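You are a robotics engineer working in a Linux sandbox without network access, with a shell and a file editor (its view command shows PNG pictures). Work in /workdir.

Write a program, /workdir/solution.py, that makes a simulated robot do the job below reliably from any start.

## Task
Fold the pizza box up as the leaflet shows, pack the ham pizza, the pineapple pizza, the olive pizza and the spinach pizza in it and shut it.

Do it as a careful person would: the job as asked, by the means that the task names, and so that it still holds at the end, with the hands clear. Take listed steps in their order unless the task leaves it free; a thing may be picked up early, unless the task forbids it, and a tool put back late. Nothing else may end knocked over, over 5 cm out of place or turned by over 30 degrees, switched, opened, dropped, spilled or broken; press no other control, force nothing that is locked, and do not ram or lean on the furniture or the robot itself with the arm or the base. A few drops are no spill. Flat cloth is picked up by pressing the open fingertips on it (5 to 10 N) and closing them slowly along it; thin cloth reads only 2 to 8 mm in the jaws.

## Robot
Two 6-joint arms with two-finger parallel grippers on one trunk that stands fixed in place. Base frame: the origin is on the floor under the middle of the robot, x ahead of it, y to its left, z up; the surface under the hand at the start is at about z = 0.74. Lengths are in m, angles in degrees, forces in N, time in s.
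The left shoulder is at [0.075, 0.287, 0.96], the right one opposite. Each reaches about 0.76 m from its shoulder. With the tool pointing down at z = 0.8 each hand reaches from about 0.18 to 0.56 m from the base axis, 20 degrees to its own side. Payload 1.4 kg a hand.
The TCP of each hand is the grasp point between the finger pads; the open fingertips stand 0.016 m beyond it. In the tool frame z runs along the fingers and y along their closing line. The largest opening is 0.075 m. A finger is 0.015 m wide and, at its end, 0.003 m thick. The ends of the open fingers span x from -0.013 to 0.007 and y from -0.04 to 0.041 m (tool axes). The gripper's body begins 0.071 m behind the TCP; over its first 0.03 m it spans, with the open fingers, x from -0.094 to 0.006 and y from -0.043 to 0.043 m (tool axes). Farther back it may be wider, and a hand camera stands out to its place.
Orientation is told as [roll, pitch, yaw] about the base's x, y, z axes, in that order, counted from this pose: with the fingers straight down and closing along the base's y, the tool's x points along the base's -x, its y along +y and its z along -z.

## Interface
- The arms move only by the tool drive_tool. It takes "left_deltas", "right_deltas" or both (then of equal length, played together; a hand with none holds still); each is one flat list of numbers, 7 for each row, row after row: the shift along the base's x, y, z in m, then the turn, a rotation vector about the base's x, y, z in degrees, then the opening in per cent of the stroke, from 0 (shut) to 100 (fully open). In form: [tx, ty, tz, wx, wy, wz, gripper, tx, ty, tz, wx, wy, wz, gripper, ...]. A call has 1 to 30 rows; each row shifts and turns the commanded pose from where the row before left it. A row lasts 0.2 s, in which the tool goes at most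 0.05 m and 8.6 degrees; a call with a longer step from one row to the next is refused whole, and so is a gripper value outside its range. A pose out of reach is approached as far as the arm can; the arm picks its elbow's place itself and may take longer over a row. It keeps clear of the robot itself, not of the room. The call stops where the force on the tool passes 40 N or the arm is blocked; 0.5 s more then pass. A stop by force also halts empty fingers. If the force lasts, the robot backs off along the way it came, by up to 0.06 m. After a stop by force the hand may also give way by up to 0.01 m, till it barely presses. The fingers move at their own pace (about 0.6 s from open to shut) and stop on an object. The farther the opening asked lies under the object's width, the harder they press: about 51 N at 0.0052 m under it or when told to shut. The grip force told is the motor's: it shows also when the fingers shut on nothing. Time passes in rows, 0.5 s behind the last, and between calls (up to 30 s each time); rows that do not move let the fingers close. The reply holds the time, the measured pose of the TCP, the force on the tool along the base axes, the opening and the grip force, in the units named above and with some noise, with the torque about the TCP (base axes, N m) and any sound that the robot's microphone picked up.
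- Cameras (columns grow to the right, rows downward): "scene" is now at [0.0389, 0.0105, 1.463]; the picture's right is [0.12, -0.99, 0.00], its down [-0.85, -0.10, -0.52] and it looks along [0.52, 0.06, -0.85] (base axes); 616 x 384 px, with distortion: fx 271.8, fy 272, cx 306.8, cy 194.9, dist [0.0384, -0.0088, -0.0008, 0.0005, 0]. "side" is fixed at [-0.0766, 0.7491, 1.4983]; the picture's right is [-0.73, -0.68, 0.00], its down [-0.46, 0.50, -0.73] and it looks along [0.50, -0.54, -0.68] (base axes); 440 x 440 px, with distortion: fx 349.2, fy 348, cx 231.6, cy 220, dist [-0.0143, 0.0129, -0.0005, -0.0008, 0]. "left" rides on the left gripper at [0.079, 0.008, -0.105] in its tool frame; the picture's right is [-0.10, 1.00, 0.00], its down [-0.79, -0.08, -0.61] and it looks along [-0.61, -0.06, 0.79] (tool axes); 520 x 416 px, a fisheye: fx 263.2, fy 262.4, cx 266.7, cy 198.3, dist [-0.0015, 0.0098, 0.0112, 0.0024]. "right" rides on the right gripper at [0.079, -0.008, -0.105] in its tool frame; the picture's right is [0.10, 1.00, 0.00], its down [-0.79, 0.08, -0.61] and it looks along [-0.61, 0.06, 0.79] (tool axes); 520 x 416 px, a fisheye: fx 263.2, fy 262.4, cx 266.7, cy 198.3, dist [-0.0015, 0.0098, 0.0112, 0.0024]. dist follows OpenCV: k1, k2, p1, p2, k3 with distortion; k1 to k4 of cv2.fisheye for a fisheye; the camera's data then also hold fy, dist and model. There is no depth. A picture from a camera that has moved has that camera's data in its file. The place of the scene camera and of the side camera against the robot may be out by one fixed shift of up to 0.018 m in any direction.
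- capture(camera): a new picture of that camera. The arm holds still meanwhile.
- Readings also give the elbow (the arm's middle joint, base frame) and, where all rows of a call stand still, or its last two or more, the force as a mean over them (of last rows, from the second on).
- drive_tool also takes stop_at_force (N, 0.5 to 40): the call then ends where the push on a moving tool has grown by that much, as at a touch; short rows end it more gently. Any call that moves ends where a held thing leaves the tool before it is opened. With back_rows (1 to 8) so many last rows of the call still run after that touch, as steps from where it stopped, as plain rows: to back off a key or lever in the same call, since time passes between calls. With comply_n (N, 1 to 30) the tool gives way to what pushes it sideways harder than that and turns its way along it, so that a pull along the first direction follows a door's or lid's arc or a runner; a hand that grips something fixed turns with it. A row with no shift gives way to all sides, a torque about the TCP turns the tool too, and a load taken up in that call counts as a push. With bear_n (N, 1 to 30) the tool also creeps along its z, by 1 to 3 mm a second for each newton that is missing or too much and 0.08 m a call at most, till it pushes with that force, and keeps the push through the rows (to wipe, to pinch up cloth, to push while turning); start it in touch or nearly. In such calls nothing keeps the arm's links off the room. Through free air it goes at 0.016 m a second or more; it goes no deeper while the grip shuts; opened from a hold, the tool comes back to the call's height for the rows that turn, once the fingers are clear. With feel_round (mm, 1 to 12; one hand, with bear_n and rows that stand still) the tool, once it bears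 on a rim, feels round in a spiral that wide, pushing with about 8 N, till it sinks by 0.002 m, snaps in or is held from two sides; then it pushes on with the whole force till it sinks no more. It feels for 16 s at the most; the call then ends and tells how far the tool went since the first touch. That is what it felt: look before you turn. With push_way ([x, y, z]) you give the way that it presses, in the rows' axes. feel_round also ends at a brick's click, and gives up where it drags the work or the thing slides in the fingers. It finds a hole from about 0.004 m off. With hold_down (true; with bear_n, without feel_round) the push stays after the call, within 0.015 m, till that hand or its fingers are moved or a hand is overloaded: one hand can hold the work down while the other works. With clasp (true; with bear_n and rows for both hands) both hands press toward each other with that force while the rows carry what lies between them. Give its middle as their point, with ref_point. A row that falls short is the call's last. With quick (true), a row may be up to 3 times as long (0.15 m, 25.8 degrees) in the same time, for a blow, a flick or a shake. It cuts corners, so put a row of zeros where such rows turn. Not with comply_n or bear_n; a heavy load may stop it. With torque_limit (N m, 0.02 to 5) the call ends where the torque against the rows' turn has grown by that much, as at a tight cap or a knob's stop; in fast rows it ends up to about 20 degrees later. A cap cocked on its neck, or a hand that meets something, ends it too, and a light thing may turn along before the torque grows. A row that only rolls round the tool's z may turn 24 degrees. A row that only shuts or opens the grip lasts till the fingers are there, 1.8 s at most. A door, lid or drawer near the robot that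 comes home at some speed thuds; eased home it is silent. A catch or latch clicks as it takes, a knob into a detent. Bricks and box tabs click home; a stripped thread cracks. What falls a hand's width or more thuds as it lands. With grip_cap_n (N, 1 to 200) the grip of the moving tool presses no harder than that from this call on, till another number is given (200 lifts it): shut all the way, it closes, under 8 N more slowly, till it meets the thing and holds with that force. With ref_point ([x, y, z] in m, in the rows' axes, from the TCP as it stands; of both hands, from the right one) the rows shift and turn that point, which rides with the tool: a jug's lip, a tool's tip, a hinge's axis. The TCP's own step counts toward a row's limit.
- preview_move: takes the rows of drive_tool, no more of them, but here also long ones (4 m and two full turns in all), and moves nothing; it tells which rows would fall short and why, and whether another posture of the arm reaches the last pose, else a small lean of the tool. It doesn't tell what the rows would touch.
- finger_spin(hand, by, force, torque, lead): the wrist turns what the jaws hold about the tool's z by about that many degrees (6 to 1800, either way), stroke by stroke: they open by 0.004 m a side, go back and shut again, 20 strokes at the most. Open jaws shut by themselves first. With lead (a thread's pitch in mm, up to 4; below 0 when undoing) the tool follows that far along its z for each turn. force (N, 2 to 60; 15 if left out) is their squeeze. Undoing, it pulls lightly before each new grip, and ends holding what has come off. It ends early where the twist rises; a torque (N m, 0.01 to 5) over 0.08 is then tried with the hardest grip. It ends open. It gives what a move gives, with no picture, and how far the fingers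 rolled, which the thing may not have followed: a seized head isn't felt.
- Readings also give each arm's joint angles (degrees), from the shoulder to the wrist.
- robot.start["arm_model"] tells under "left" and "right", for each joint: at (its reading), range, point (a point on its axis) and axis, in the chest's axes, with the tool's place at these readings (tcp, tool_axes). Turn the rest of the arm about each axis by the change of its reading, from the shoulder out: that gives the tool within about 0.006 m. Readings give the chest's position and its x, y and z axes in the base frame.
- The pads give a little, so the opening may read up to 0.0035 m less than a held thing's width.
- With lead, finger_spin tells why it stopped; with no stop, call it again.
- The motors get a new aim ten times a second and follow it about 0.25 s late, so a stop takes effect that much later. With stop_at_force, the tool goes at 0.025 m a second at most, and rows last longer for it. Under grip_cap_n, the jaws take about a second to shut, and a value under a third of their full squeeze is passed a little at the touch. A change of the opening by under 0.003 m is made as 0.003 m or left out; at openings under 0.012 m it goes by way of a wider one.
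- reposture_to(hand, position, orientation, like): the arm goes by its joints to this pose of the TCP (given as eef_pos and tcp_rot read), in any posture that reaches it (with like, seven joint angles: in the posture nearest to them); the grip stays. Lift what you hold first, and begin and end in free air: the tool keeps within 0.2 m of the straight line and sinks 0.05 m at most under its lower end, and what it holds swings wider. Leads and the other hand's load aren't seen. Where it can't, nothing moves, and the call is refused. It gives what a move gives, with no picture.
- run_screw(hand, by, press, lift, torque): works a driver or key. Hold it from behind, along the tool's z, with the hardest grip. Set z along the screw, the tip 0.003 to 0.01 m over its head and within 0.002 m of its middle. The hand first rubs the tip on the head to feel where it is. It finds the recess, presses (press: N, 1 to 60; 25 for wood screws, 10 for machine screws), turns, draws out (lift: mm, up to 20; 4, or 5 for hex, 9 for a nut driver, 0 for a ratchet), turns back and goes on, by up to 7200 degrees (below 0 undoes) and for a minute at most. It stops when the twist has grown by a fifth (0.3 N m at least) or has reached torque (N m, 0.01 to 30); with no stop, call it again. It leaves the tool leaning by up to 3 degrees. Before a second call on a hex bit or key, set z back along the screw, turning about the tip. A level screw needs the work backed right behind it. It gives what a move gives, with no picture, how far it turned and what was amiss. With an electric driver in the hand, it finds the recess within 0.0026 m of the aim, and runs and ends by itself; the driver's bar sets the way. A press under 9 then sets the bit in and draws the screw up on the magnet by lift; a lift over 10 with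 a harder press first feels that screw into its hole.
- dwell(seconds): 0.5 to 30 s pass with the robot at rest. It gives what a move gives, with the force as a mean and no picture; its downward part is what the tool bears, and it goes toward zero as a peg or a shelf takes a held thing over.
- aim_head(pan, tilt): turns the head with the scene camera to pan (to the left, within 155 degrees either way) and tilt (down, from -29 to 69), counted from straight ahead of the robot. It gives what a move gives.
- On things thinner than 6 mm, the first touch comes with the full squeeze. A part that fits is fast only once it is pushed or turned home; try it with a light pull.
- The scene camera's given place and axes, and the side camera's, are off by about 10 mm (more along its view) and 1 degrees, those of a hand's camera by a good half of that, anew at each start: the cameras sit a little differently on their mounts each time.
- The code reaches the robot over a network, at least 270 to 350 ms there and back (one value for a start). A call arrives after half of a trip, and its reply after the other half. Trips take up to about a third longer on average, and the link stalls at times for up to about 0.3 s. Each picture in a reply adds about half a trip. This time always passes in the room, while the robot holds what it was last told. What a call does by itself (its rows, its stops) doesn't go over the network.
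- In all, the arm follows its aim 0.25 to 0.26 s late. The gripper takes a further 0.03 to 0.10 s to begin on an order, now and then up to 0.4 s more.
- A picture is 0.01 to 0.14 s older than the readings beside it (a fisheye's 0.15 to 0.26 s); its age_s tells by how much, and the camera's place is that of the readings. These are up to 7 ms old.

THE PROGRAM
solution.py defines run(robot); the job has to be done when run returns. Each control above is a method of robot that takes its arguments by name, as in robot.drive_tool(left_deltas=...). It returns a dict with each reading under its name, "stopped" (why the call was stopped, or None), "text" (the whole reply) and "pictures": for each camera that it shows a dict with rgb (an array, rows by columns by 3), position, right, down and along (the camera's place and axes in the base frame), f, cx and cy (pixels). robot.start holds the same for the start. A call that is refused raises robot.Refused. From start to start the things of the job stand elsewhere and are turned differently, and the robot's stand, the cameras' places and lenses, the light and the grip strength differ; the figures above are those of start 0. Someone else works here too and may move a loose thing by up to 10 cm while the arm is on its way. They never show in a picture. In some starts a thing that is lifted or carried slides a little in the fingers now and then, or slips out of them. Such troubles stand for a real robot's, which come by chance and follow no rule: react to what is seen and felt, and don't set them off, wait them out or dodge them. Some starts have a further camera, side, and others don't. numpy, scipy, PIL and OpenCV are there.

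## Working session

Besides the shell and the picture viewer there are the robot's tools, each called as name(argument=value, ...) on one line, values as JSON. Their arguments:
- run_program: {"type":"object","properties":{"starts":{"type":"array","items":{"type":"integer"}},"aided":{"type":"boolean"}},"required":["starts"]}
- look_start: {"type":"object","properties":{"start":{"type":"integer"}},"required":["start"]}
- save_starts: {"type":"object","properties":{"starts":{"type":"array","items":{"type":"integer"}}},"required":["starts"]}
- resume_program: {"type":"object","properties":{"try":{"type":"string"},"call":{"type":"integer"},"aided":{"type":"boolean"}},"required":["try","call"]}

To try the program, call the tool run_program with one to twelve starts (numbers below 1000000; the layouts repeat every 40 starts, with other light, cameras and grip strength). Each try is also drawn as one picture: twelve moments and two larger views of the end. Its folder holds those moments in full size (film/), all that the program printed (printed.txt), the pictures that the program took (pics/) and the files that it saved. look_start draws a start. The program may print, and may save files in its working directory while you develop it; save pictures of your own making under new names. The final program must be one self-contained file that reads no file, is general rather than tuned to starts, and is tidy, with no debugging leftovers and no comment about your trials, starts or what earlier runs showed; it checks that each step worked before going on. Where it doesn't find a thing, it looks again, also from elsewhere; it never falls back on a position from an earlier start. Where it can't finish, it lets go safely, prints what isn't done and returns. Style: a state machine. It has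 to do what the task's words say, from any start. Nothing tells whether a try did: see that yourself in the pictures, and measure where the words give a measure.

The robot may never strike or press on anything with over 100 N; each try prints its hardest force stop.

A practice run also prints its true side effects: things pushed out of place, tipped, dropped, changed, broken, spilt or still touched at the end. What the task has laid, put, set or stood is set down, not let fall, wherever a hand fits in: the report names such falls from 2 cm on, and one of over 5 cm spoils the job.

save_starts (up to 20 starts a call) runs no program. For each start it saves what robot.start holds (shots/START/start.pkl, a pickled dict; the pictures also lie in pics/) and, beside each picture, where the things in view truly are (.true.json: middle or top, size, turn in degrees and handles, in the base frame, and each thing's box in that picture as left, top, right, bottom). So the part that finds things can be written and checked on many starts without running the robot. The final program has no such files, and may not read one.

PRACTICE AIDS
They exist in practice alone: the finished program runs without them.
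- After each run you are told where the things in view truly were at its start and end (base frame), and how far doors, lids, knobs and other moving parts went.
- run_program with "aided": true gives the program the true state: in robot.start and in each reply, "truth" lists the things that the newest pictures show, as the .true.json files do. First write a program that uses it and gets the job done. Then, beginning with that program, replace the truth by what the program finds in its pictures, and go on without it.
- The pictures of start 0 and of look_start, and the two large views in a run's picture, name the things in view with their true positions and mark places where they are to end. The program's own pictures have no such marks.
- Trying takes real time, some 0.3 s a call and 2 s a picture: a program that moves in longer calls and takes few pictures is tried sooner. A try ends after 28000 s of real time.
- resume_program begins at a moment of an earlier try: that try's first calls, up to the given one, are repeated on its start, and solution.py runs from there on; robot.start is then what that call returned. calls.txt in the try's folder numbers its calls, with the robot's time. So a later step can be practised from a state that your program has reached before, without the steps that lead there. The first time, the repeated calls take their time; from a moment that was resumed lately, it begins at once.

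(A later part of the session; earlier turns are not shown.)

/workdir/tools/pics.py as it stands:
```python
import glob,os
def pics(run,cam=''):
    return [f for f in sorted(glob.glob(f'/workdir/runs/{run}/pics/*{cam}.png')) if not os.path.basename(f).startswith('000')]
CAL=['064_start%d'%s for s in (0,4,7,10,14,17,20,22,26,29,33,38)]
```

```bash
cd /workdir; cat src/motion.py; cat src/dev1.py
```

```text
import numpy as np
import cv2
from scipy.spatial.transform import Rotation

HANDS = ('left', 'right')
DOWN = np.diag([-1.0, 1.0, -1.0])
JOINTS = [0, 1, 3, 4, 5, 6]
STIFFNESS = np.array([80.0, 80.0, 80.0, 10.0, 10.0, 10.0])
DRAG = np.radians([0.33, 1.05, 0.85, 0.55, 0.55, 0.55])
SAG = np.radians([-0.04, 0.08, -0.35, 0.0, 0.0, 0.0])
STROKE = 0.075


def turn(axis, degrees):
    return Rotation.from_euler(axis, degrees, degrees=True).as_matrix()


def rotation(vector):
    return cv2.Rodrigues(np.asarray(vector, float))[0]


def rotvec(matrix):
    return Rotation.from_matrix(matrix).as_rotvec()


class Chain:
    """Kinematics of one arm."""

    def __init__(self, model, chest):
        self.rest = np.radians(model['at'])[JOINTS]
        self.limits = np.radians(model['range'])[JOINTS]
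        self.points = np.array(model['point'])[JOINTS] + chest
        axes = np.array(model['axis'])[JOINTS]
        self.axes = axes / np.linalg.norm(axes, axis=1)[:, None]
        self.tcp = np.array(model['tcp']) + chest
        self.tool = Rotation.from_matrix(np.array(model['tool_axes']).T).as_matrix()

    def forward(self, q, point=np.zeros(3)):
        rot, shift = np.eye(3), np.zeros(3)
        points, axes = np.empty((6, 3)), np.empty((6, 3))
        for i in range(6):
            points[i], axes[i] = rot @ self.points[i] + shift, rot @ self.axes[i]
            step = rotation(self.axes[i] * (q[i] - self.rest[i]))
            shift = shift + rot @ (self.points[i] - step @ self.points[i])
            rot = rot @ step
        tool = rot @ self.tool
        place = rot @ self.tcp + shift + tool @ point
        return place, tool, np.vstack([np.cross(axes, place - points).T, axes.T])

    def inverse(self, place, tool, q, point=np.zeros(3), margin=0.0):
        weight = np.array([1, 1, 1, 0.1, 0.1, 0.1])
        for _ in range(30):
            p, r, jac = self.forward(q, point)
            error = np.r_[place - p, rotvec(tool @ r.T)] * weight
            if np.linalg.norm(error) < 1e-4:
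                break
            jac = jac * weight[:, None]
            step = jac.T @ np.linalg.solve(jac @ jac.T + 2e-5 * np.eye(6), error)
            step *= min(1.0, 0.4 / np.abs(step).max())
            q = np.clip(q + step, self.limits[:, 0] + margin, self.limits[:, 1] - margin)
        return q, np.linalg.norm(error)


class Pose:
    """A point of the fingers at a place, with the tool's axes, the opening and the force it should exert."""

    def __init__(self, place, tool, gap=0.0, finger=0, push=(0, 0, 0), speed=0.15, grip=False, spot=(-0.001, 0.016)):
        self.spot = spot
        self.place, self.tool, self.gap, self.finger = np.array(place, float), tool, gap, finger
        self.push, self.speed, self.grip = np.array(push, float), speed, grip

    def point(self, gap=None):
        return np.array([self.spot[0], self.finger * (self.gap if gap is None else gap) / 2, self.spot[1]])

    def but(self, **changes):
        return Pose(**{**self.__dict__, **changes})


class Arm:
    """Turns wanted poses into rows, allowing for the joints' give and friction."""

    def __init__(self, name, start):
        self.name = name
        self.chain = Chain(start['arm_model'][name], np.array(start['chest position']))
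        self.read(start)
        self.reset()

    def read(self, reply):
        n = self.name
        self.tcp = np.array(reply[n + '_eef_pos'])
        self.tool = turn('xyz', reply[n + '_tcp_rot']) @ DOWN
        self.width = reply[n + '_width']
        self.force = np.array(reply[n + '_wrist_force'])
        self.q = self.chain.inverse(self.tcp, self.tool, np.radians(reply[n + '_joint angles'])[JOINTS])[0]

    def reset(self):
        self.aim = self.tcp, self.tool
        gap = self.want.gap if hasattr(self, 'want') else self.width
        self.want = Pose(np.zeros(3), self.tool, gap)
        self.want.place = self.tcp + self.tool @ self.want.point()
        self.q_want, self.lead, self.trim = self.q, np.zeros(6), np.zeros(6)

    def tip(self, finger=None):
        pose = self.want if finger is None else self.want.but(finger=finger)
        return self.tcp + self.tool @ pose.point(self.width)

    def row(self, place, tool, point, push, gap):
        q, miss = self.chain.inverse(place, tool, self.q_want, point, np.radians(2))
        self.miss = max(self.miss, miss)
        self.lead = np.clip(self.lead + (q - self.q_want) / np.radians(0.15), -1, 1)
        self.q_want = q
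        give = self.chain.forward(q, point)[2][:3].T @ push / STIFFNESS
        aim = np.clip(q + SAG + DRAG * self.lead + give + self.trim, *self.chain.limits.T)
        p, r, _ = self.chain.forward(aim)
        shift, twist = p - self.aim[0], np.degrees(rotvec(r @ self.aim[1].T))
        self.aim = p, r
        count = int(max(np.linalg.norm(shift) / 0.049, np.linalg.norm(twist) / 8.5)) + 1
        return [[*(shift / count), *(twist / count), min(100.0, 100 * gap / STROKE)]] * count

    def rows(self, path):
        rows, self.miss = [], 0.0
        for goal in path:
            old = self.want
            twist = rotvec(goal.tool @ old.tool.T)
            count = int(max(np.linalg.norm(goal.place - old.place) / (0.2 * goal.speed), np.linalg.norm(twist) / np.radians(7),
                            np.linalg.norm(goal.push - old.push) / 5, abs(goal.gap - old.gap) / 0.02)) + 1
            for s in np.arange(1, count + 1) / count:
                rows += self.row(old.place + s * (goal.place - old.place), rotation(s * twist) @ old.tool,
                                 old.point() + s * (goal.point() - old.point()), old.push + s * (goal.push - old.push),
                                 0.0 if goal.grip else old.gap + s * (goal.gap - old.gap))
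            self.want = goal
        return rows

import pickle
np.set_printoptions(precision=4,suppress=True,linewidth=200)
class B:
    def __init__(s,robot,resume=None):
        s.r=robot; s.shown=[]; s.strict=True; s.T={}; s.log=[]
        if resume:
            s.log=pickle.load(open('/workdir/runs/%s/log.pkl'%resume[0],'rb'))[:resume[1]+1]
            s.arms={h:Arm(h,s.log[0][0]) for h in HANDS}
            for r,st in s.log:
                for t in r.get('truth',[]) or []: s.T[t['name'].replace('pizza box ','')]=t
                if 'left_eef_pos' in r: s.last=r
            for h,a in s.arms.items():
                a.read(s.last); a.reset(); st=s.log[-1][1][h]
                if isinstance(st,dict): a.__dict__.update(st); a.want=Pose(**st['want'])
                else: a.aim=st; a.want.gap=0 if a.width<0.002 else a.width
        else:
            s.arms={h:Arm(h,robot.start) for h in HANDS}; s.note(robot.start)
        s.L=s.arms['left']; s.R=s.arms['right']
    def note(s,r):
        for t in r.get('truth',[]) or []: s.T[t['name'].replace('pizza box ','')]=t
        if 'left_eef_pos' in r:
            s.last=r
            for a in s.arms.values(): a.read(r)
        s.log.append(({k:v for k,v in r.items() if k!='pictures'},{h:dict(aim=a.aim,want=dict(a.want.__dict__),q_want=a.q_want,lead=a.lead,trim=a.trim) for h,a in s.arms.items()}))
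        return r
    def save(s): pickle.dump(s.log,open('log.pkl','wb'))
    def box(s):
        t=s.T['pizza box']; return np.array([*t['centre'][:2],0.74]),turn('z',t['yaw']+90)
    def P(s,u,v,z,rot=np.eye(3),gap=0,finger=0,F=(0,0,0),sp=0.15,grip=False):
        o,Rb=s.frame
        return Pose(o+Rb@np.array([u,v,z])/1000,Rb@rot@DOWN,gap/1000,finger,Rb@np.array(F,float),sp,grip)
    def angles(s):
        ab=lambda n:{'lid':'lid','lid flap':'flap'}.get(n,''.join(w[0] for w in n.split()))
        return ' '.join('%s=%.0f'%(ab(n),t['now']) for n,t in sorted(s.T.items()) if 'now' in t and abs(t['now'])>1.6)
    def pic(s,c='scene'): return s.note(s.r.capture(camera=c))
    def go(s,tag='',hold=0,kw={},cap=None,**paths):
        kw=dict(kw)
        if cap: kw['grip_cap_n']=cap
        rows={h:s.arms[h].rows(p if isinstance(p,list) else [p]) for h,p in paths.items()}
        n=max(map(len,rows.values()))+hold
        for h in rows: rows[h]+=[[0]*6+[rows[h][-1][6]]]*(n-len(rows[h]))
        for i in range(0,n,30):
            r=s.note(s.r.drive_tool(**{h+'_deltas':[float(x) for row in rows[h][i:i+30] for x in row] for h in rows},**kw))
            if r['stopped'] or 'out of reach' in r['text']:
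                print('STOP',r['stopped'],[l for l in r['text'].split('\n') if 'out of reach' in l]); s.save()
                if s.strict: s.show(tag,rows); raise SystemExit
                for h in HANDS: s.arms[h].reset()
                break
        if tag: s.show(tag,rows)
        return r
    def show(s,tag,hands=()):
        o,Rb=s.box(); txt=''; r=s.last
        f=lambda v:' '.join('%d'%round(x) for x in v)
        for h in hands:
            a=s.arms[h]
            txt+=' %s[%s] e[%s] F[%s] M[%s] w%.0f/%.0f%s'%(h[0].upper(),f(1000*Rb.T@(a.tip()-o)),f(1000*Rb.T@(a.tip()-a.want.place)),f(-Rb.T@a.force),f(-10*Rb.T@np.array(r[h+'_moment'])),1000*a.width,r[h+'_grasp_force'],' MISS %.3f'%a.miss if a.miss>0.002 else '')
        extra=[l for l in r['text'].split('\n') if not l.startswith(('clock','left_','right_','chest','head','left joints','right joints','stopped','stops so')) and 'out of reach' not in (l)]
        t=s.T['pizza box']
        ang=s.angles().split(); new=[x for x in ang if x not in s.shown]+[x.split('=')[0]+'=0' for x in s.shown if x.split('=')[0] not in [y.split('=')[0] for y in ang]]; s.shown=ang
        print('%d %s%s | %s %.0f %s %s'%(len(s.log)-1,tag,txt,f(1000*np.array(t['centre'])),t['yaw']+90,' '.join(new),extra or ''))
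X=lambda a:turn('x',a)
Y=lambda a:turn('y',a)
Z=lambda a:turn('z',a)
sin=lambda a:np.sin(np.radians(a))
cos=lambda a:np.cos(np.radians(a))
UP=np.array([0,0,1.])
def lean(n,deg): return rotation(np.cross(UP,[n[0],n[1],0])*np.radians(deg))
class Flap:
    def __init__(s,b,h,c,n,W,yaw=0,pitch=0):
        s.b,s.h,s.W=b,h,W; s.c=np.array([*c,0.]); s.n=np.array([*n,0.]); s.a=b.arms[h]
        y=Z(yaw)[:,1]; s.f=-np.sign(y@s.n); s.base=Z(yaw)@Y(pitch); s.t0=0; s.slant=0
    def pose(s,d,t,gap,F,z=3,share=0,**k):
        R=lean(s.n,t+s.t0)@s.base; p=s.c-d*s.n+z*UP-s.f*share*gap*R[:,1]
        return s.b.P(*p,R,gap,s.f*(1-2*share),F=-F*(UP+s.slant*s.n),**k)
    def go(s,tag,p,**k): return s.b.go(tag,**{s.h:p},**k)
    def share(s,r,F):
        m=s.b.frame[1].T@np.array(r[s.h+'_moment']); return 0.5-m@np.cross(UP,s.n)/(F*s.a.width)
    def level(s,d,gap,F,t=-3):
        s.go('',s.pose(d,t,gap,0,50),hold=1)
        r=s.go('land',[s.pose(d,t,gap,0,8,sp=0.1),s.pose(d,t,gap,F)],hold=1)
        for k in range(14):
            t+=1; r=s.go('',s.pose(d,t,gap,F,share=0.2))
            if s.share(r,F)>0.25: break
        print('level',t,'%.2f'%s.share(r,F)); s.t0+=t
def ear_path(b,side,end,angles,r=38,h=33,tilt=20,pitch=0,ths=72):
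    e1=np.array([end,0,0.]); e2=np.array([0,side*cos(ths),sin(ths)]); e3=np.array([0,-side*sin(ths),cos(ths)])
    out=[]
    for a in angles:
        d=cos(a)*e1+sin(a)*e3; t=-sin(a)*e1+cos(a)*e3
        back=1.5+7*abs(cos(a))+(14 if t[0]>0 else 4)*abs(sin(a))
        p=np.array([86*end,94*side,1.5])+h*e2+r*d-back*t
        out.append(b.P(*p,lean((0,side),tilt)@Y(pitch),F=t*(1.5 if a>0 else 0),sp=0.08))
    return out
```

```bash
cd /workdir; cat src/dev2.py
```

```text
def chain(fw,wt,iw,s):
    d=lambda a:np.array([-cos(a),0,sin(a)]); a=fw+wt+iw
    return np.array([-89,0,1.5])+48*d(fw)+7*d(fw+wt)+s*d(a),np.array([sin(a),0,cos(a)])
def wait(b,t):
    b.note(b.r.dwell(seconds=t))
def overfold(b,f,F=25,d=30,cap=13,phi=38,t=14):
    f.go('',f.pose(d,-3,75,0,z=70))
    f.go('land',[f.pose(d,-3,75,0,z=10),f.pose(d,-3,75,F)],hold=1)
    f.go('shut',[f.pose(d,-3,55,F,grip=True),f.pose(d,-phi,20,F,grip=True)],cap=cap,hold=2)
    wait(b,t); b.show('held',[f.h])
    f.go('off',[f.pose(d,-25,50,5),f.pose(d,-5,75,0,z=10),f.pose(d,0,75,0,z=100)],cap=200)
def outline(R,depth,faces=(-1,1)):
    """Corners of the shut fingers (mm from the tip), cut off at that height over the tip."""
    out=[]
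    for x0,dx in ((5,0),(-5,-0.84)):
        for s in faces:
            p=R@DOWN@np.array([x0,3*s,0]); d=R@DOWN@np.array([dx,0.305*s,-1])
            out+=[p,p+d*np.clip((depth-p[2])/max(d[2],0.05),0,60)]
    return np.array(out)
def on_ear(side,end,a,r,z,R,faces=(-1,1)):
    d=np.array([end*cos(a),-side*sin(a),0]); t=np.array([-end*sin(a),-side*cos(a),0])
    pts=outline(R,48-z,faces); h=pts@t; w=np.exp((h-h.max())/1.5); c=w@pts/w.sum()
    return np.array([86*end,94*side,z])+(r-c@d)*d-(1.5+h.max())*t,t
def ear_pose(b,side,end,a,load=1):
    if end>0: R=lean((0,side),25)@Y(-5)
    elif side>0: R=lean((0,side),10)@Y(-22)@Z(97)
    else: R=lean((0,side),25)@Y(-5)@Z(160)
    d=np.array([end*cos(a),-side*sin(a),0]); t=np.array([-end*sin(a),-side*cos(a),0])
    p=np.array([86*end,94*side,np.interp(a,[35,80],[10,16])])+38*d-6*t
    return b.P(*p,R,F=load*np.interp(a,[-10,20,150],[0,1,3.5])*t,sp=0.08)
def ear_pinch(b,side,end,a,lam,pitch,load=1):
    R=lean((0,side),lam)@Y(pitch)
    p,t=on_ear(side,end,a,41,np.interp(a,[50,100],[30,34]),R,(0,-side))
    gap=(95.5+np.interp(a,[110,130],[10,-1])-side*p[1])/cos(lam)
    return b.P(*p,R,gap,-side,F=load*np.interp(a,[60,100,150],[0,2.5,1.5])*np.array([-end,0,0]),sp=0.06)
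def hold_on(b,hand,u,v,R,F=13,tag=''):
    b.go('',**{hand:[b.P(u,v,100,R),b.P(u,v,14,R)]},hold=1)
    b.go(tag,**{hand:[b.P(u,v,3,R,sp=0.04),b.P(u,v,3,R,F=(0,0,-F))]},hold=1)
def hold_off(b,hand):
    p=b.arms[hand].want.but(push=np.zeros(3),speed=0.15)
    b.go('',**{hand:[p,p.but(place=p.place+[0,0,0.1])]})
def ears(b,t=10,sides=(1,-1),ends=(-1,1),first=True):
    P=b.P
    above=lambda p,h:p.but(place=p.place+[0,0,h],speed=0.15)
    for side in sides:
        w,o=HANDS[::side]
        b.go('',**{w:P(0,side*170,110,lean((0,side),30))})
        hold_on(b,o,0,-side*35,lean((0,-side),25))
        for end in ends:
            b.frame=b.box()
            E=lambda a,load=1:[ear_pose(b,side,end,x,load) for x in a]
            if first:
                p=E([-35])[0]
                b.go('',**{w:[above(p,0.07),p]},hold=1)
                b.go('50',**{w:E([0,25,50])})
                b.go('95',**{w:E([65,80,95])},hold=8)
                ps=E([75],0.5)+E([55,30],0)
                b.go('off',**{w:ps+[above(ps[-1],0.06)]})
            lam,pitch=(12,-25 if end>0 else -10) if side<0 else (3,-10 if end>0 else 0)
            E=lambda a,load=1:[ear_pinch(b,side,end,x,lam,pitch,load) for x in a]
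            p=E([28])[0]
            b.go('',**{w:[above(p,0.04),p]},hold=1)
            top=143 if end<0 else 157
            b.go('110',**{w:E([60,85,110])})
            b.go('top',**{w:E([130,top])},hold=1)
            wait(b,t); b.show('held')
            ps=E([125,110],0.5)+E([90,70],0)
            b.go('off',**{w:ps+[above(ps[-1],0.05)]})
        hold_off(b,o)
        b.go('',**{w:P(0,side*170,110,lean((0,side),20))})
def servo(b,tag,hand,poses,limit=15,tol=2.5,tries=3,**k):
    a=b.arms[hand]; extra=getattr(a,'extra',np.zeros(3))
    for p in poses:
        for i in range(tries):
            b.go('',**{hand:p.but(push=p.push+extra)},**k)
            e=p.place-a.tip()
            J=a.chain.forward(a.q,p.point())[2][:3]
            if np.linalg.norm(e)<tol/1000: break
            extra=extra+0.8*np.linalg.solve((J/STIFFNESS)@J.T,e)
            extra*=min(1,limit/np.linalg.norm(extra))
        b.show(tag+' %d x%s'%(i,np.round(b.frame[1].T@extra).astype(int)),[hand])
    a.extra=extra
def drag(b,du,R=np.eye(3),u=0,v=0):
    P=b.P; s=np.sign(du)
    b.go('',left=[P(u,v,100,R),P(u,v,8,R),P(u,v,3,R,F=(0,0,-10))],hold=1)
    b.go('drag',left=[P(u,v,3,R,F=(4*s,0,-10)),P(u+du+3*s,v,3,R,F=(4*s,0,-10),sp=0.05)],hold=1)
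    b.go('up',left=[P(u+du,v,3,R),P(u+du,v,100,R)])
    b.frame=b.box()
def prebend(b):
    P=b.P
    b.go('',left=P(-122,25,90,Z(-90),75,1))
    f=Flap(b,'left',(-141,20),(-1,0),48,yaw=-90,pitch=0); F=23; d=15; f.slant=0.15
    f.level(d,71,F)
    f.go('shut',f.pose(d,0,48+d,F,share=0.2,grip=True),cap=16,hold=3)
    w=1000*f.a.width
    f.go('roll',f.pose(d,-32,w-3,F,grip=True),cap=16)
    f.go('off',[f.pose(d,-15,70,5),f.pose(d,-3,75,0,z=12)],hold=1,cap=200)
    d=19; b.frame=b.box()
    f.go('land',f.pose(d,-2,75,F),hold=1)
    f.go('shut',f.pose(d,-2,66,F,grip=True),cap=12,hold=4)
    f.go('roll',f.pose(d,-40,54,F,grip=True),cap=12)
    f.go('off',[f.pose(d,-15,70,5),f.pose(d,-3,75,0,z=12)],hold=1,cap=200)
    return f
def inner3(b,t=12):
    f=Flap(b,'left',(-141,22),(-1,0),48,yaw=-90,pitch=0); F=23; d=30; f.slant=0.15; f.t0=1
    f.go('',f.pose(d,-2,75,0,z=12))
    f.go('land',[f.pose(d,-2,75,0,sp=0.04),f.pose(d,-2,75,F)],hold=1)
    f.go('shut',f.pose(d,-2,66,F,grip=True),cap=13,hold=4)
    f.go('roll',f.pose(d,-20,56,F,grip=True),cap=13,hold=1)
    f.go('roll',f.pose(d,-35,40,F,grip=True),cap=18,hold=2)
    f.go('roll',f.pose(d,-43,24,F,grip=True),cap=22,hold=2)
    wait(b,t); b.show('held',['left'])
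    f.a.want.gap=f.a.width
    f.go('off',[f.pose(d,-40,50,15),f.pose(d,-25,70,5),f.pose(d,-5,75,0,z=10),f.pose(d,0,75,0,z=80)],cap=200)
RF=lambda t,s=-20:lean((-1,0),t)@Z(-90)@Y(s)
def front_up(b,v=12):
    P=b.P; R=RF
    b.go('',left=[P(-144,v,80,R(0),40),P(-144,v,26,R(0),40)])
    hold_on(b,'right',5,-40,lean((0,-1),30),15,'hold')
    b.go('pinch',left=P(-144,v,26,R(0),3,grip=True),cap=15,hold=4)
    def G(fw,**k):
        p,t=chain(fw,3,90,25)
        return P(*(p+[0,v,0]),R(-fw-3),3,grip=True,sp=0.06,**k)
    b.go('lift',left=[G(fw,F=np.array([sin(fw),0,cos(fw)])*1.5) for fw in (15,30,44)],hold=8)
    p=G(21)
    b.go('back',left=p)
    b.go('open',left=[p.but(gap=0.03,grip=False),P(-163,v,30,R(0),75,-1),P(-160,v,8,R(12),75,-1)],cap=200,hold=1)
    front_raise(b,v)
def front_raise(b,v):
    P=b.P; R=RF; path=[]
    for fw,lam in ((20,14),(35,20),(50,26),(65,32),(75,38),(84,45)):
        c=np.array([-89-56*cos(fw)-1.5*sin(fw),v,1.5+55*sin(fw)])
        e=np.interp(fw,[20,60,84],[14,20,26])
        d=np.array([sin(lam),0,-cos(lam)]) if lam<90-fw else np.array([cos(fw),0,-sin(fw)])
        path.append(P(*(c+e*d+[1,0,0]),R(lam),75,-1,F=np.array([sin(fw),0,cos(fw)*0.5])*2,sp=0.06))
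    servo(b,'raise','left',path,limit=6,tries=2)
def strokes(b,f,F=23,cap=14):
    W=f.W; d=18
    f.go('',f.pose(d,-3,W+d+7,0,z=90))
    f.level(d,W+d+7,F)
    f.go('shut',f.pose(d,0,W+d,F,share=0.2,grip=True),cap=cap,hold=3)
    w=1000*f.a.width
    f.go('roll',f.pose(d,-30,w-3,F,grip=True),cap=cap)
    f.a.want.gap=f.a.width
    f.go('off',[f.pose(d,-15,70,5),f.pose(d,-3,75,0,z=12)],hold=1,cap=200)
    d=24; b.frame=b.box()
    f.go('land',f.pose(d,-2,70,F),hold=1)
    f.go('shut',f.pose(d,-2,W+d,F,grip=True),cap=11,hold=4)
    f.go('roll',f.pose(d,-42,45,F,grip=True),cap=11)
    f.a.want.gap=f.a.width
    f.go('off',[f.pose(d,-15,70,5),f.pose(d,-3,75,0,z=12)],hold=1,cap=200)
def stroke3(b,f,F=23,d=32,t=12):
    b.frame=b.box()
    f.go('land',[f.pose(d,-2,75,0,z=12),f.pose(d,-2,75,0,sp=0.04),f.pose(d,-2,75,F)],hold=1)
    f.go('shut',f.pose(d,-2,66,F,grip=True),cap=11,hold=4)
    f.go('roll',f.pose(d,-20,50,F,grip=True),cap=11,hold=1)
    f.go('roll',f.pose(d,-35,35,F,grip=True),cap=15,hold=2)
    f.go('roll',f.pose(d,-43,20,F,grip=True),cap=18,hold=2)
    wait(b,t); b.show('held',['left'])
    f.a.want.gap=f.a.width
    f.go('off',[f.pose(d,-40,45,15),f.pose(d,-25,70,5),f.pose(d,-5,75,0,z=10),f.pose(d,0,75,0,z=80)],cap=200)
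def on_lid(Bw,L,s,n,v=0):
    """Point s along the lid from its hinge, n off its inner face."""
    t=Bw+L
    return np.array([89+48*cos(Bw)+s*cos(t)-n*sin(t),v,1.5+48*sin(Bw)+s*sin(t)+n*cos(t)]),np.array([-sin(t),0,cos(t)])
def slide(b,u,du,R=np.eye(3),v=0,F=9):
    P=b.P; s=np.sign(du)
    b.go('',left=[P(u,v,100,R),P(u,v,8,R),P(u,v,3,R,F=(0,0,-F))],hold=1)
    b.go('drag',left=[P(u,v,3,R,F=(0.6*F*s,0,-F)),P(u+du+5*s,v,3,R,F=(0.6*F*s,0,-F),sp=0.05)],hold=1)
    b.go('up',left=[P(u+du,v,3,R),P(u+du,v,100,R)])
    b.frame=b.box()
def back_up(b,t=10):
    P=b.P
    def G(th,gap=3,load=1,dn=0,**k):
        p,n=on_lid(min(th,90),max(th-90,0)+0,113,16+dn,91)
        return P(*p,Y(np.interp(th,[0,100],[-12,-72])),gap,F=load*1.2*n*(th>0),**k)
    b.go('',left=[G(0,40,dn=70),G(0,40)],hold=1)
    hold_on(b,'right',-40,-45,lean((-1,0),8)@Z(90)@Y(-27),13,'hold')
    b.go('pinch',left=G(0,grip=True),cap=12,hold=4)
    b.go('45',left=[G(a,grip=True,sp=0.1) for a in (15,30,45)])
    b.go('100',left=[G(a,grip=True,sp=0.1) for a in (60,75,90,100)],hold=2)
    wait(b,t); b.show('held',['left'])
    b.go('back',left=[G(a,grip=True,load=0,sp=0.1) for a in (85,70,55)],hold=1)
    b.go('open',left=[G(55,30,0),G(55,30,0,dn=60)],cap=200)
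    hold_off(b,'right')
def shutter(b,v=0,pitch=-12):
    P=b.P
    def H(Bw,L,dz=0,du=0,load=1):
        c,n=on_lid(Bw,L,168,-2,v)
        return P(*(c+[du,0,-18+dz]),RF(0,pitch),75,1,F=load*1.0*n,sp=0.1)
    def K(th,tilt,gap,F=1.5,Bw=90,s=None):
        c,n=on_lid(Bw,th-Bw,s or np.interp(th,[90,130],[148,120]),-3,v)
        return P(*c,RF(tilt,pitch),gap,1,F=F*n,sp=0.08)
    return H,K
def pack(b,name,u,v):
    R=Z(35)@Y(-24)@DOWN; c=np.array(b.T[name]['centre']); c[2]=0.75
    spot=(-0.001,0.012)
    G=lambda p,h,gap,**k:Pose(p+[0,0,h/1000],R,gap/1000,spot=spot,**k)
    b.go('',right=[G(c,100,75),G(c,30,75)],hold=1)
    b.go('down',right=G(c,6,75,speed=0.05),hold=2)
    b.go('grip',right=G(c,6,52,grip=True),hold=8,cap=4.5)
    b.go('lift',right=G(c,100,52,grip=True),hold=1)
    o,Rb=b.box(); p=o+Rb@np.array([u,v,3])/1000
    b.go('over',right=[G(p,90,52,grip=True),G(p,40,52,grip=True)],hold=1)
    b.go('set',right=G(p,3,52,grip=True,speed=0.05),hold=2)
    print(1000*Rb.T@(np.array(b.T[name]['centre'])-o),b.T[name]['tilt'])
    b.R.want.gap=b.R.width
    b.go('open',right=G(p,3,62),hold=3)
    q=G(p,3,62); q.place=q.place+0.1*(Z(35)@Y(-10))[:,2]
    b.go('up',right=q)
    print(1000*Rb.T@(np.array(b.T[name]['centre'])-o),b.T[name]['tilt'])
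def carry(b,x,y,yaw,u=10):
    P=b.P
    G=lambda z,gap,**k:P(u,94,z,Y(-5),gap,**k)
    b.go('',left=[G(110,36),G(30,36)],hold=1)
    b.go('pinch',left=G(30,3,grip=True),cap=20,hold=4)
    b.frame=(np.array([x,y,0.74]),Z(yaw))
    b.go('carry',left=G(30,3,grip=True,sp=0.08),hold=2)
    b.go('open',left=[G(30,24),G(110,24)],cap=200)
    b.frame=b.box()
```

```bash
cd /workdir; ls runs | tr '\n' ' '; cat build.sh
```

```text
003_start0 004_start0 005_start0 006_start0 007_start0 008_start0 009_start0 010_start1 010_start2 010_start3 011_start0 012_start0 013_start0 014_start0 015_start0 016_start0 017_start0 018_start0 019_start0 020_start0 021_start0 022_start0 023_start0 024_start0 025_start0 026_start0 027_start0 028_start0 029_start0 030_start0 031_start0 032_start0 033_start0 034_start0 035_start0 036_start0 037_start0 038_start0 039_start0 040_start0 041_start0 042_start0 043_start0 044_start0 045_start0 046_start0 047_start0 048_start0 049_start0 050_start0 051_start0 052_start0 053_start0 054_start0 055_start0 056_start0 057_start0 058_start0 059_start0 060_start0 061_start0 062_start0 063_start0 064_start0 064_start10 064_start14 064_start17 064_start20 064_start22 064_start26 064_start29 064_start33 064_start38 064_start4 064_start7 065_start2 066_start0 cat src/motion.py src/dev1.py src/dev2.py exp.py > solution.py
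```

```bash
cd /workdir; for r in runs/063* ; do echo == $r; sed -n '/^def run/,$p' $r/solution.py; cat $r/printed.txt | cut -c1-220; done; cat tools/vis.py tools/cal.py tools/lay.py tools/data.py
```

```text
== runs/063_start0
def run(robot):
    b=B(robot,('062_start0',412)); b.frame=b.box(); P=b.P
    H,K=shutter(b)
    b.go('back',left=[K(110,0,75,0.5),H(75,18,load=0),H(55,18,load=0),H(42,16,0,15,0),H(42,16,80,15,0)])
    b.frame=b.box()
    carry(b,0.375,0.13,0)
    Bw,L=b.T['back wall']['now'],b.T['lid']['now']
    b.go('land',left=[P(50,50,280,RF(0,-12),75),H(Bw,L,70,22,0),H(Bw,L,0,22,0)],hold=1)
    b.go('60',left=[H(Bw,L),H(60,L)]); b.frame=b.box()
    b.go('75',left=[H(75,L)]); b.frame=b.box()
    b.go('115',left=[K(115,0,75)]); b.frame=b.box()
    b.go('130',left=[K(130,0,75)]); b.frame=b.box()
    b.go('150',left=[K(140,5,75),K(150,10,75)],hold=1); b.frame=b.box(); b.pic('left')
    b.strict=False
    b.go('160',left=[K(158,19,64),K(160,19,56)],hold=2); b.pic('left'); b.show('')
    b.go('168',left=[K(168,23,54)],hold=2); b.pic('left'); b.show('')
    b.go('172',left=[K(172,18,54)],hold=2); b.pic('left'); b.show('')
    b.go('175',left=[K(173,14,62),K(175,5,75)],hold=2)
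    b.go('180',left=[K(180,0,75,4)],hold=2)
    b.go('180',left=[K(180,0,75,8)],hold=2)
    wait(b,10); b.pic('left'); b.show('held')
    p=K(180,0,75,0)
    b.go('off',left=[p,p.but(place=p.place+[0,0,0.12])],hold=2)
    b.go('away',left=P(50,300,240),hold=2); b.pic(); b.show('end')
    wait(b,10); b.pic(); b.show('end')
    b.save()
413 back L[282 -28 265] e[49 -29 28] F[4 -2 1] M[0 0 -1] w75/0 MISS 0.071 | 285 84 741 7 bw=44 fw=89 iw=92 lbe=93 lfe=90 llw=88 ls=89 lid=16 flap=69 rbe=92 rfe=90 rlw=94 rs=89 wt=88 
415 pinch L[31 94 26] e[-1 3 -4] F[1 0 -4] M[0 0 -1] w3/21 | 266 84 741 9 bw=41 ls=90 lid=15 wt=87 
416 carry L[33 94 27] e[0 1 -3] F[7 -1 0] M[0 1 -1] w3/22 | 354 130 742 1  
417 open L[41 93 108] e[8 -1 -2] F[2 2 3] M[-1 1 -1] w25/0 | 354 130 741 1 flap=74 
418 land L[265 -7 160] e[23 -7 6] F[6 -2 1] M[-1 0 0] w75/0 MISS 0.080 | 354 130 741 1  
419 60 L[160 4 182] e[-7 4 -5] F[-9 3 -3] M[-1 0 0] w75/0 MISS 0.034 | 346 130 741 1 bw=57 lid=18 
420 75 L[97 4 193] e[-7 4 -5] F[-7 2 -2] M[0 0 1] w75/0 | 346 130 741 1 bw=72 lid=22 
421 115 L[26 4 166] e[-10 4 -4] F[-6 2 -1] M[0 -1 1] w75/1 | 346 130 741 1 bw=90 lid=29 
422 130 L[7 4 141] e[-7 4 -3] F[-6 3 -1] M[0 0 1] w75/0 | 346 130 741 1 lid=42 
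423 150 L[-17 3 107] e[-7 4 -5] F[-5 3 -2] M[0 -1 1] w75/0 | 342 131 741 2 lid=62 
425 160 L[-27 4 83] e[-11 6 -10] F[0 0 -5] M[-1 -1 1] w57/0 | 335 132 741 2 lid=75 flap=89 
426  | 335 132 741 2 lid=76 
427 168 L[-29 4 70] e[-8 5 -8] F[0 -1 -6] M[0 -1 1] w54/0 | 335 132 741 2 lid=85 flap=92 
428  | 335 132 741 2  
429 172 L[-27 4 66] e[-1 4 -3] F[4 -3 -2] M[0 2 -1] w54/0 | 339 131 741 2 lid=86 flap=93 
430  | 339 131 741 2  
431 175 L[-15 3 62] e[5 -1 -1] F[4 -3 -1] M[0 2 -1] w75/0 | 332 128 741 4 lid=85 
432 180 L[-17 3 52] e[4 0 0] F[3 -2 -4] M[0 0 -1] w75/0 | 332 128 741 4 lid=90 flap=90 
433 180 L[-20 3 47] e[0 1 -6] F[0 0 -4] M[-1 2 -1] w75/0 | 331 129 741 4 lid=92 flap=89 
435 held | 331 129 741 4  
436 off L[-18 4 173] e[2 2 1] F[0 0 3] M[0 1 0] w75/0 | 331 129 741 4 lid=91 flap=88 
437 away L[70 302 238] e[-1 3 -2] F[9 2 4] M[1 1 1] w0/39 | 331 129 741 4 lbe=90 rs=90 
438 end | 331 129 741 4  
440 end | 331 129 741 4  
import sys; sys.path.insert(0,'/workdir/tools')
from data import *
import types
for f in ('a_base','b_box','c_vision','d_scene'): exec(compile(open(f'/workdir/fin/{f}.py').read(),f,'exec'))
TN={'left lid wing':'left wing','right lid wing':'right wing','lid flap':'flap'}
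def truth_state(T):
    t=T['pizza box']; T={TN.get(k,k):v for k,v in T.items()}
    return np.r_[1000*np.array(t['centre'][:2]),(t['yaw']+90+180)%360-180,[T[n]['now'] if n in T else 0 for n in NAMES[1:]]]
def chains(run):
    st=pickle.load(open(f'/workdir/runs/{run}/log.pkl','rb'))[0][0]
    return {h:Chain(st['arm_model'][h],np.array(st['chest position'])) for h in HANDS}
def picture(s,ch):
    d=json.load(open(s['file'][:-4]+'.json')); d['rgb']=cv2.imread(s['file'])[:,:,::-1].copy(); h=s['cam']; arm=None
    if h in HANDS:
        r=s['reply']; tool=Rotation.from_euler('xyz',r[h+'_tcp_rot'],degrees=True).as_matrix()@DOWN
        arm=types.SimpleNamespace(chain=ch[h],read_joints=ch[h].inverse(1000*np.array(r[h+'_eef_pos']),tool,np.array(r[h+'_joint angles'])[JOINTS])[0])
    return Picture(h,d,arm)
def draw(b,pic,state,scale=1.5,gamma=1):
    m=b.measure(pic,state,8); o,A=b.frame(state); t,s,_,_=BLANK.pose(o,A,state[FOLDS]); P,ac,seen,wood,faint=BLANK.marks(t,s,pic.eye)
    im=(pic.rgb[:,:,::-1]*(0.7+0.3*pic.clear[...,None])).astype(np.uint8); im=cv2.resize(im,None,fx=scale,fy=scale,interpolation=cv2.INTER_CUBIC)
    uv=(pic.project(P)+0.5)*scale-0.5
    for i in range(len(P)):
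        for k in range(0,8,3):
            if seen[i,k]: cv2.circle(im,tuple(np.int32(np.clip(uv[i,k],-1e3,1e4)*4)),3,(255,0,0) if wood[i] else (0,160,0) if faint[i] else (255,0,255),-1,cv2.LINE_AA,2)
    return im
from vis import *
import os
def calibrated(run):
    f=f'/workdir/tmp/cal_{run}.pkl'; S=shots(run); ch=chains(run); P=[picture(s,ch) for s in S]; b=Belief()
    if os.path.exists(f): b.state,b.spread=pickle.load(open(f,'rb')); return b,S,P
    tr=truth_state(S[0]['T']); b.reset(BOX,tr[:3],[.3,.3,.3])
    for h in HANDS: b.sight_fingertips([p for k,p in enumerate(P) if p.name==h and k>2][:5])
    for k,p in enumerate(P):
        if k in (1,2) or k>24: continue
        f_=b.fit(p)
        if f_.share()>0.4: b.accept(f_)
    pickle.dump((b.state,b.spread),open(f,'wb')); return b,S,P
import json,glob,pickle,sys,numpy as np,cv2
sys.path.insert(0,'tools')
from cam import *
from mont import mont
def truth(s):
    T={}
    for f in glob.glob(f'shots/{s}/pics/*.true.json'):
        for t in json.load(open(f))['things']: T[t['name']]=t
    return T
if __name__=='__main__':
  ims=[]
  for s in range(40):
    T=truth(s); b=T['pizza box']
    P={n.split()[0]:t for n,t in T.items() if n.endswith(' pizza')}
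    c=np.mean([t['centre'] for t in P.values()],0)
    a=np.radians(b['yaw']+90); R=np.array([[np.cos(a),np.sin(a)],[-np.sin(a),np.cos(a)]])
    by=P['ham']['yaw'] if 'ham' in P else 0
    cor=[c[:2]+0.1343*np.array([np.cos(np.radians(by+45+90*k)),np.sin(np.radians(by+45+90*k))]) for k in range(4)]
    print(s,b['centre'][:2],b['yaw']+90,'board',c[:2].round(2),len(P),'ymax %.2f'%max(p[1] for p in cor),'gap %.3f'%(-max((R@(p-b['centre'][:2]))[1] for p in cor)-0.142),T.get('box leaflet',{}).get('centre',''),end=' || ' if s%2==0 else '\n')
    cam=Cam.load(f'shots/{s}/pics/000_scene.png')
    im=cam.plane([0.95,0.75,0.74],[0,-0.005,0],[-0.005,0,0],260,180)[:,:,::-1].copy()
    px=lambda p:(int((0.75-p[1])/0.005),int((0.95-p[0])/0.005))
    pts=[np.array(b['centre'][:2])+R.T@np.array(q) for q in [(-.19,.09),(-.144,.09),(-.144,.142),(.14,.142),(.305,.13),(.343,.09),(.343,-.09),(.305,-.13),(.14,-.142),(-.144,-.142),(-.144,-.09),(-.19,-.09)]]
    cv2.polylines(im,[np.array([px(p) for p in pts])],True,(255,0,0)); cv2.polylines(im,[np.array([px(p) for p in cor])],True,(0,0,255))
    cv2.line(im,px((0,0)),px((1,0)),(0,255,0)); cv2.line(im,px((.155,1)),px((.155,-1)),(0,255,0))
    ims.append(im)
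  mont(ims,'tmp/m.png',7,1)
import sys,pickle,glob,os,json,numpy as np,cv2
sys.path.insert(0,'/workdir/tools')
from scipy.spatial.transform import Rotation as Ro
from cam import Cam
from mont import mont
from pics import *
np.set_printoptions(precision=3,suppress=True,linewidth=200)
def shots(run):
    """list of dict(file, cam name, reply, truth) for each picture of a dev run"""
    log=pickle.load(open(f'/workdir/runs/{run}/log.pkl','rb'))
    T={}; out=[]; last=None
    for i,(r,_) in enumerate(log):
        for t in r.get('truth',[]) or []: T[t['name'].replace('pizza box ','')]=t
        if 'left_eef_pos' in r: last=r
        if 'taken' in r: out.append(dict(call=i,reply=last,T=dict(T),seen=[t['name'].replace('pizza box ','') for t in r.get('truth',[]) or []]))
    f=pics(run); out=out[len(out)-len(f):] if f else []
    for o,x in zip(out,f): o['file']=x; o['cam']=x[:-4].split('_')[-1]; o['run']=run
    return out
def boxframe(T):
    t=T['pizza box']; return np.array([*t['centre'][:2],0.74]),Ro.from_euler('z',t['yaw']+90,degrees=True).as_matrix()
```

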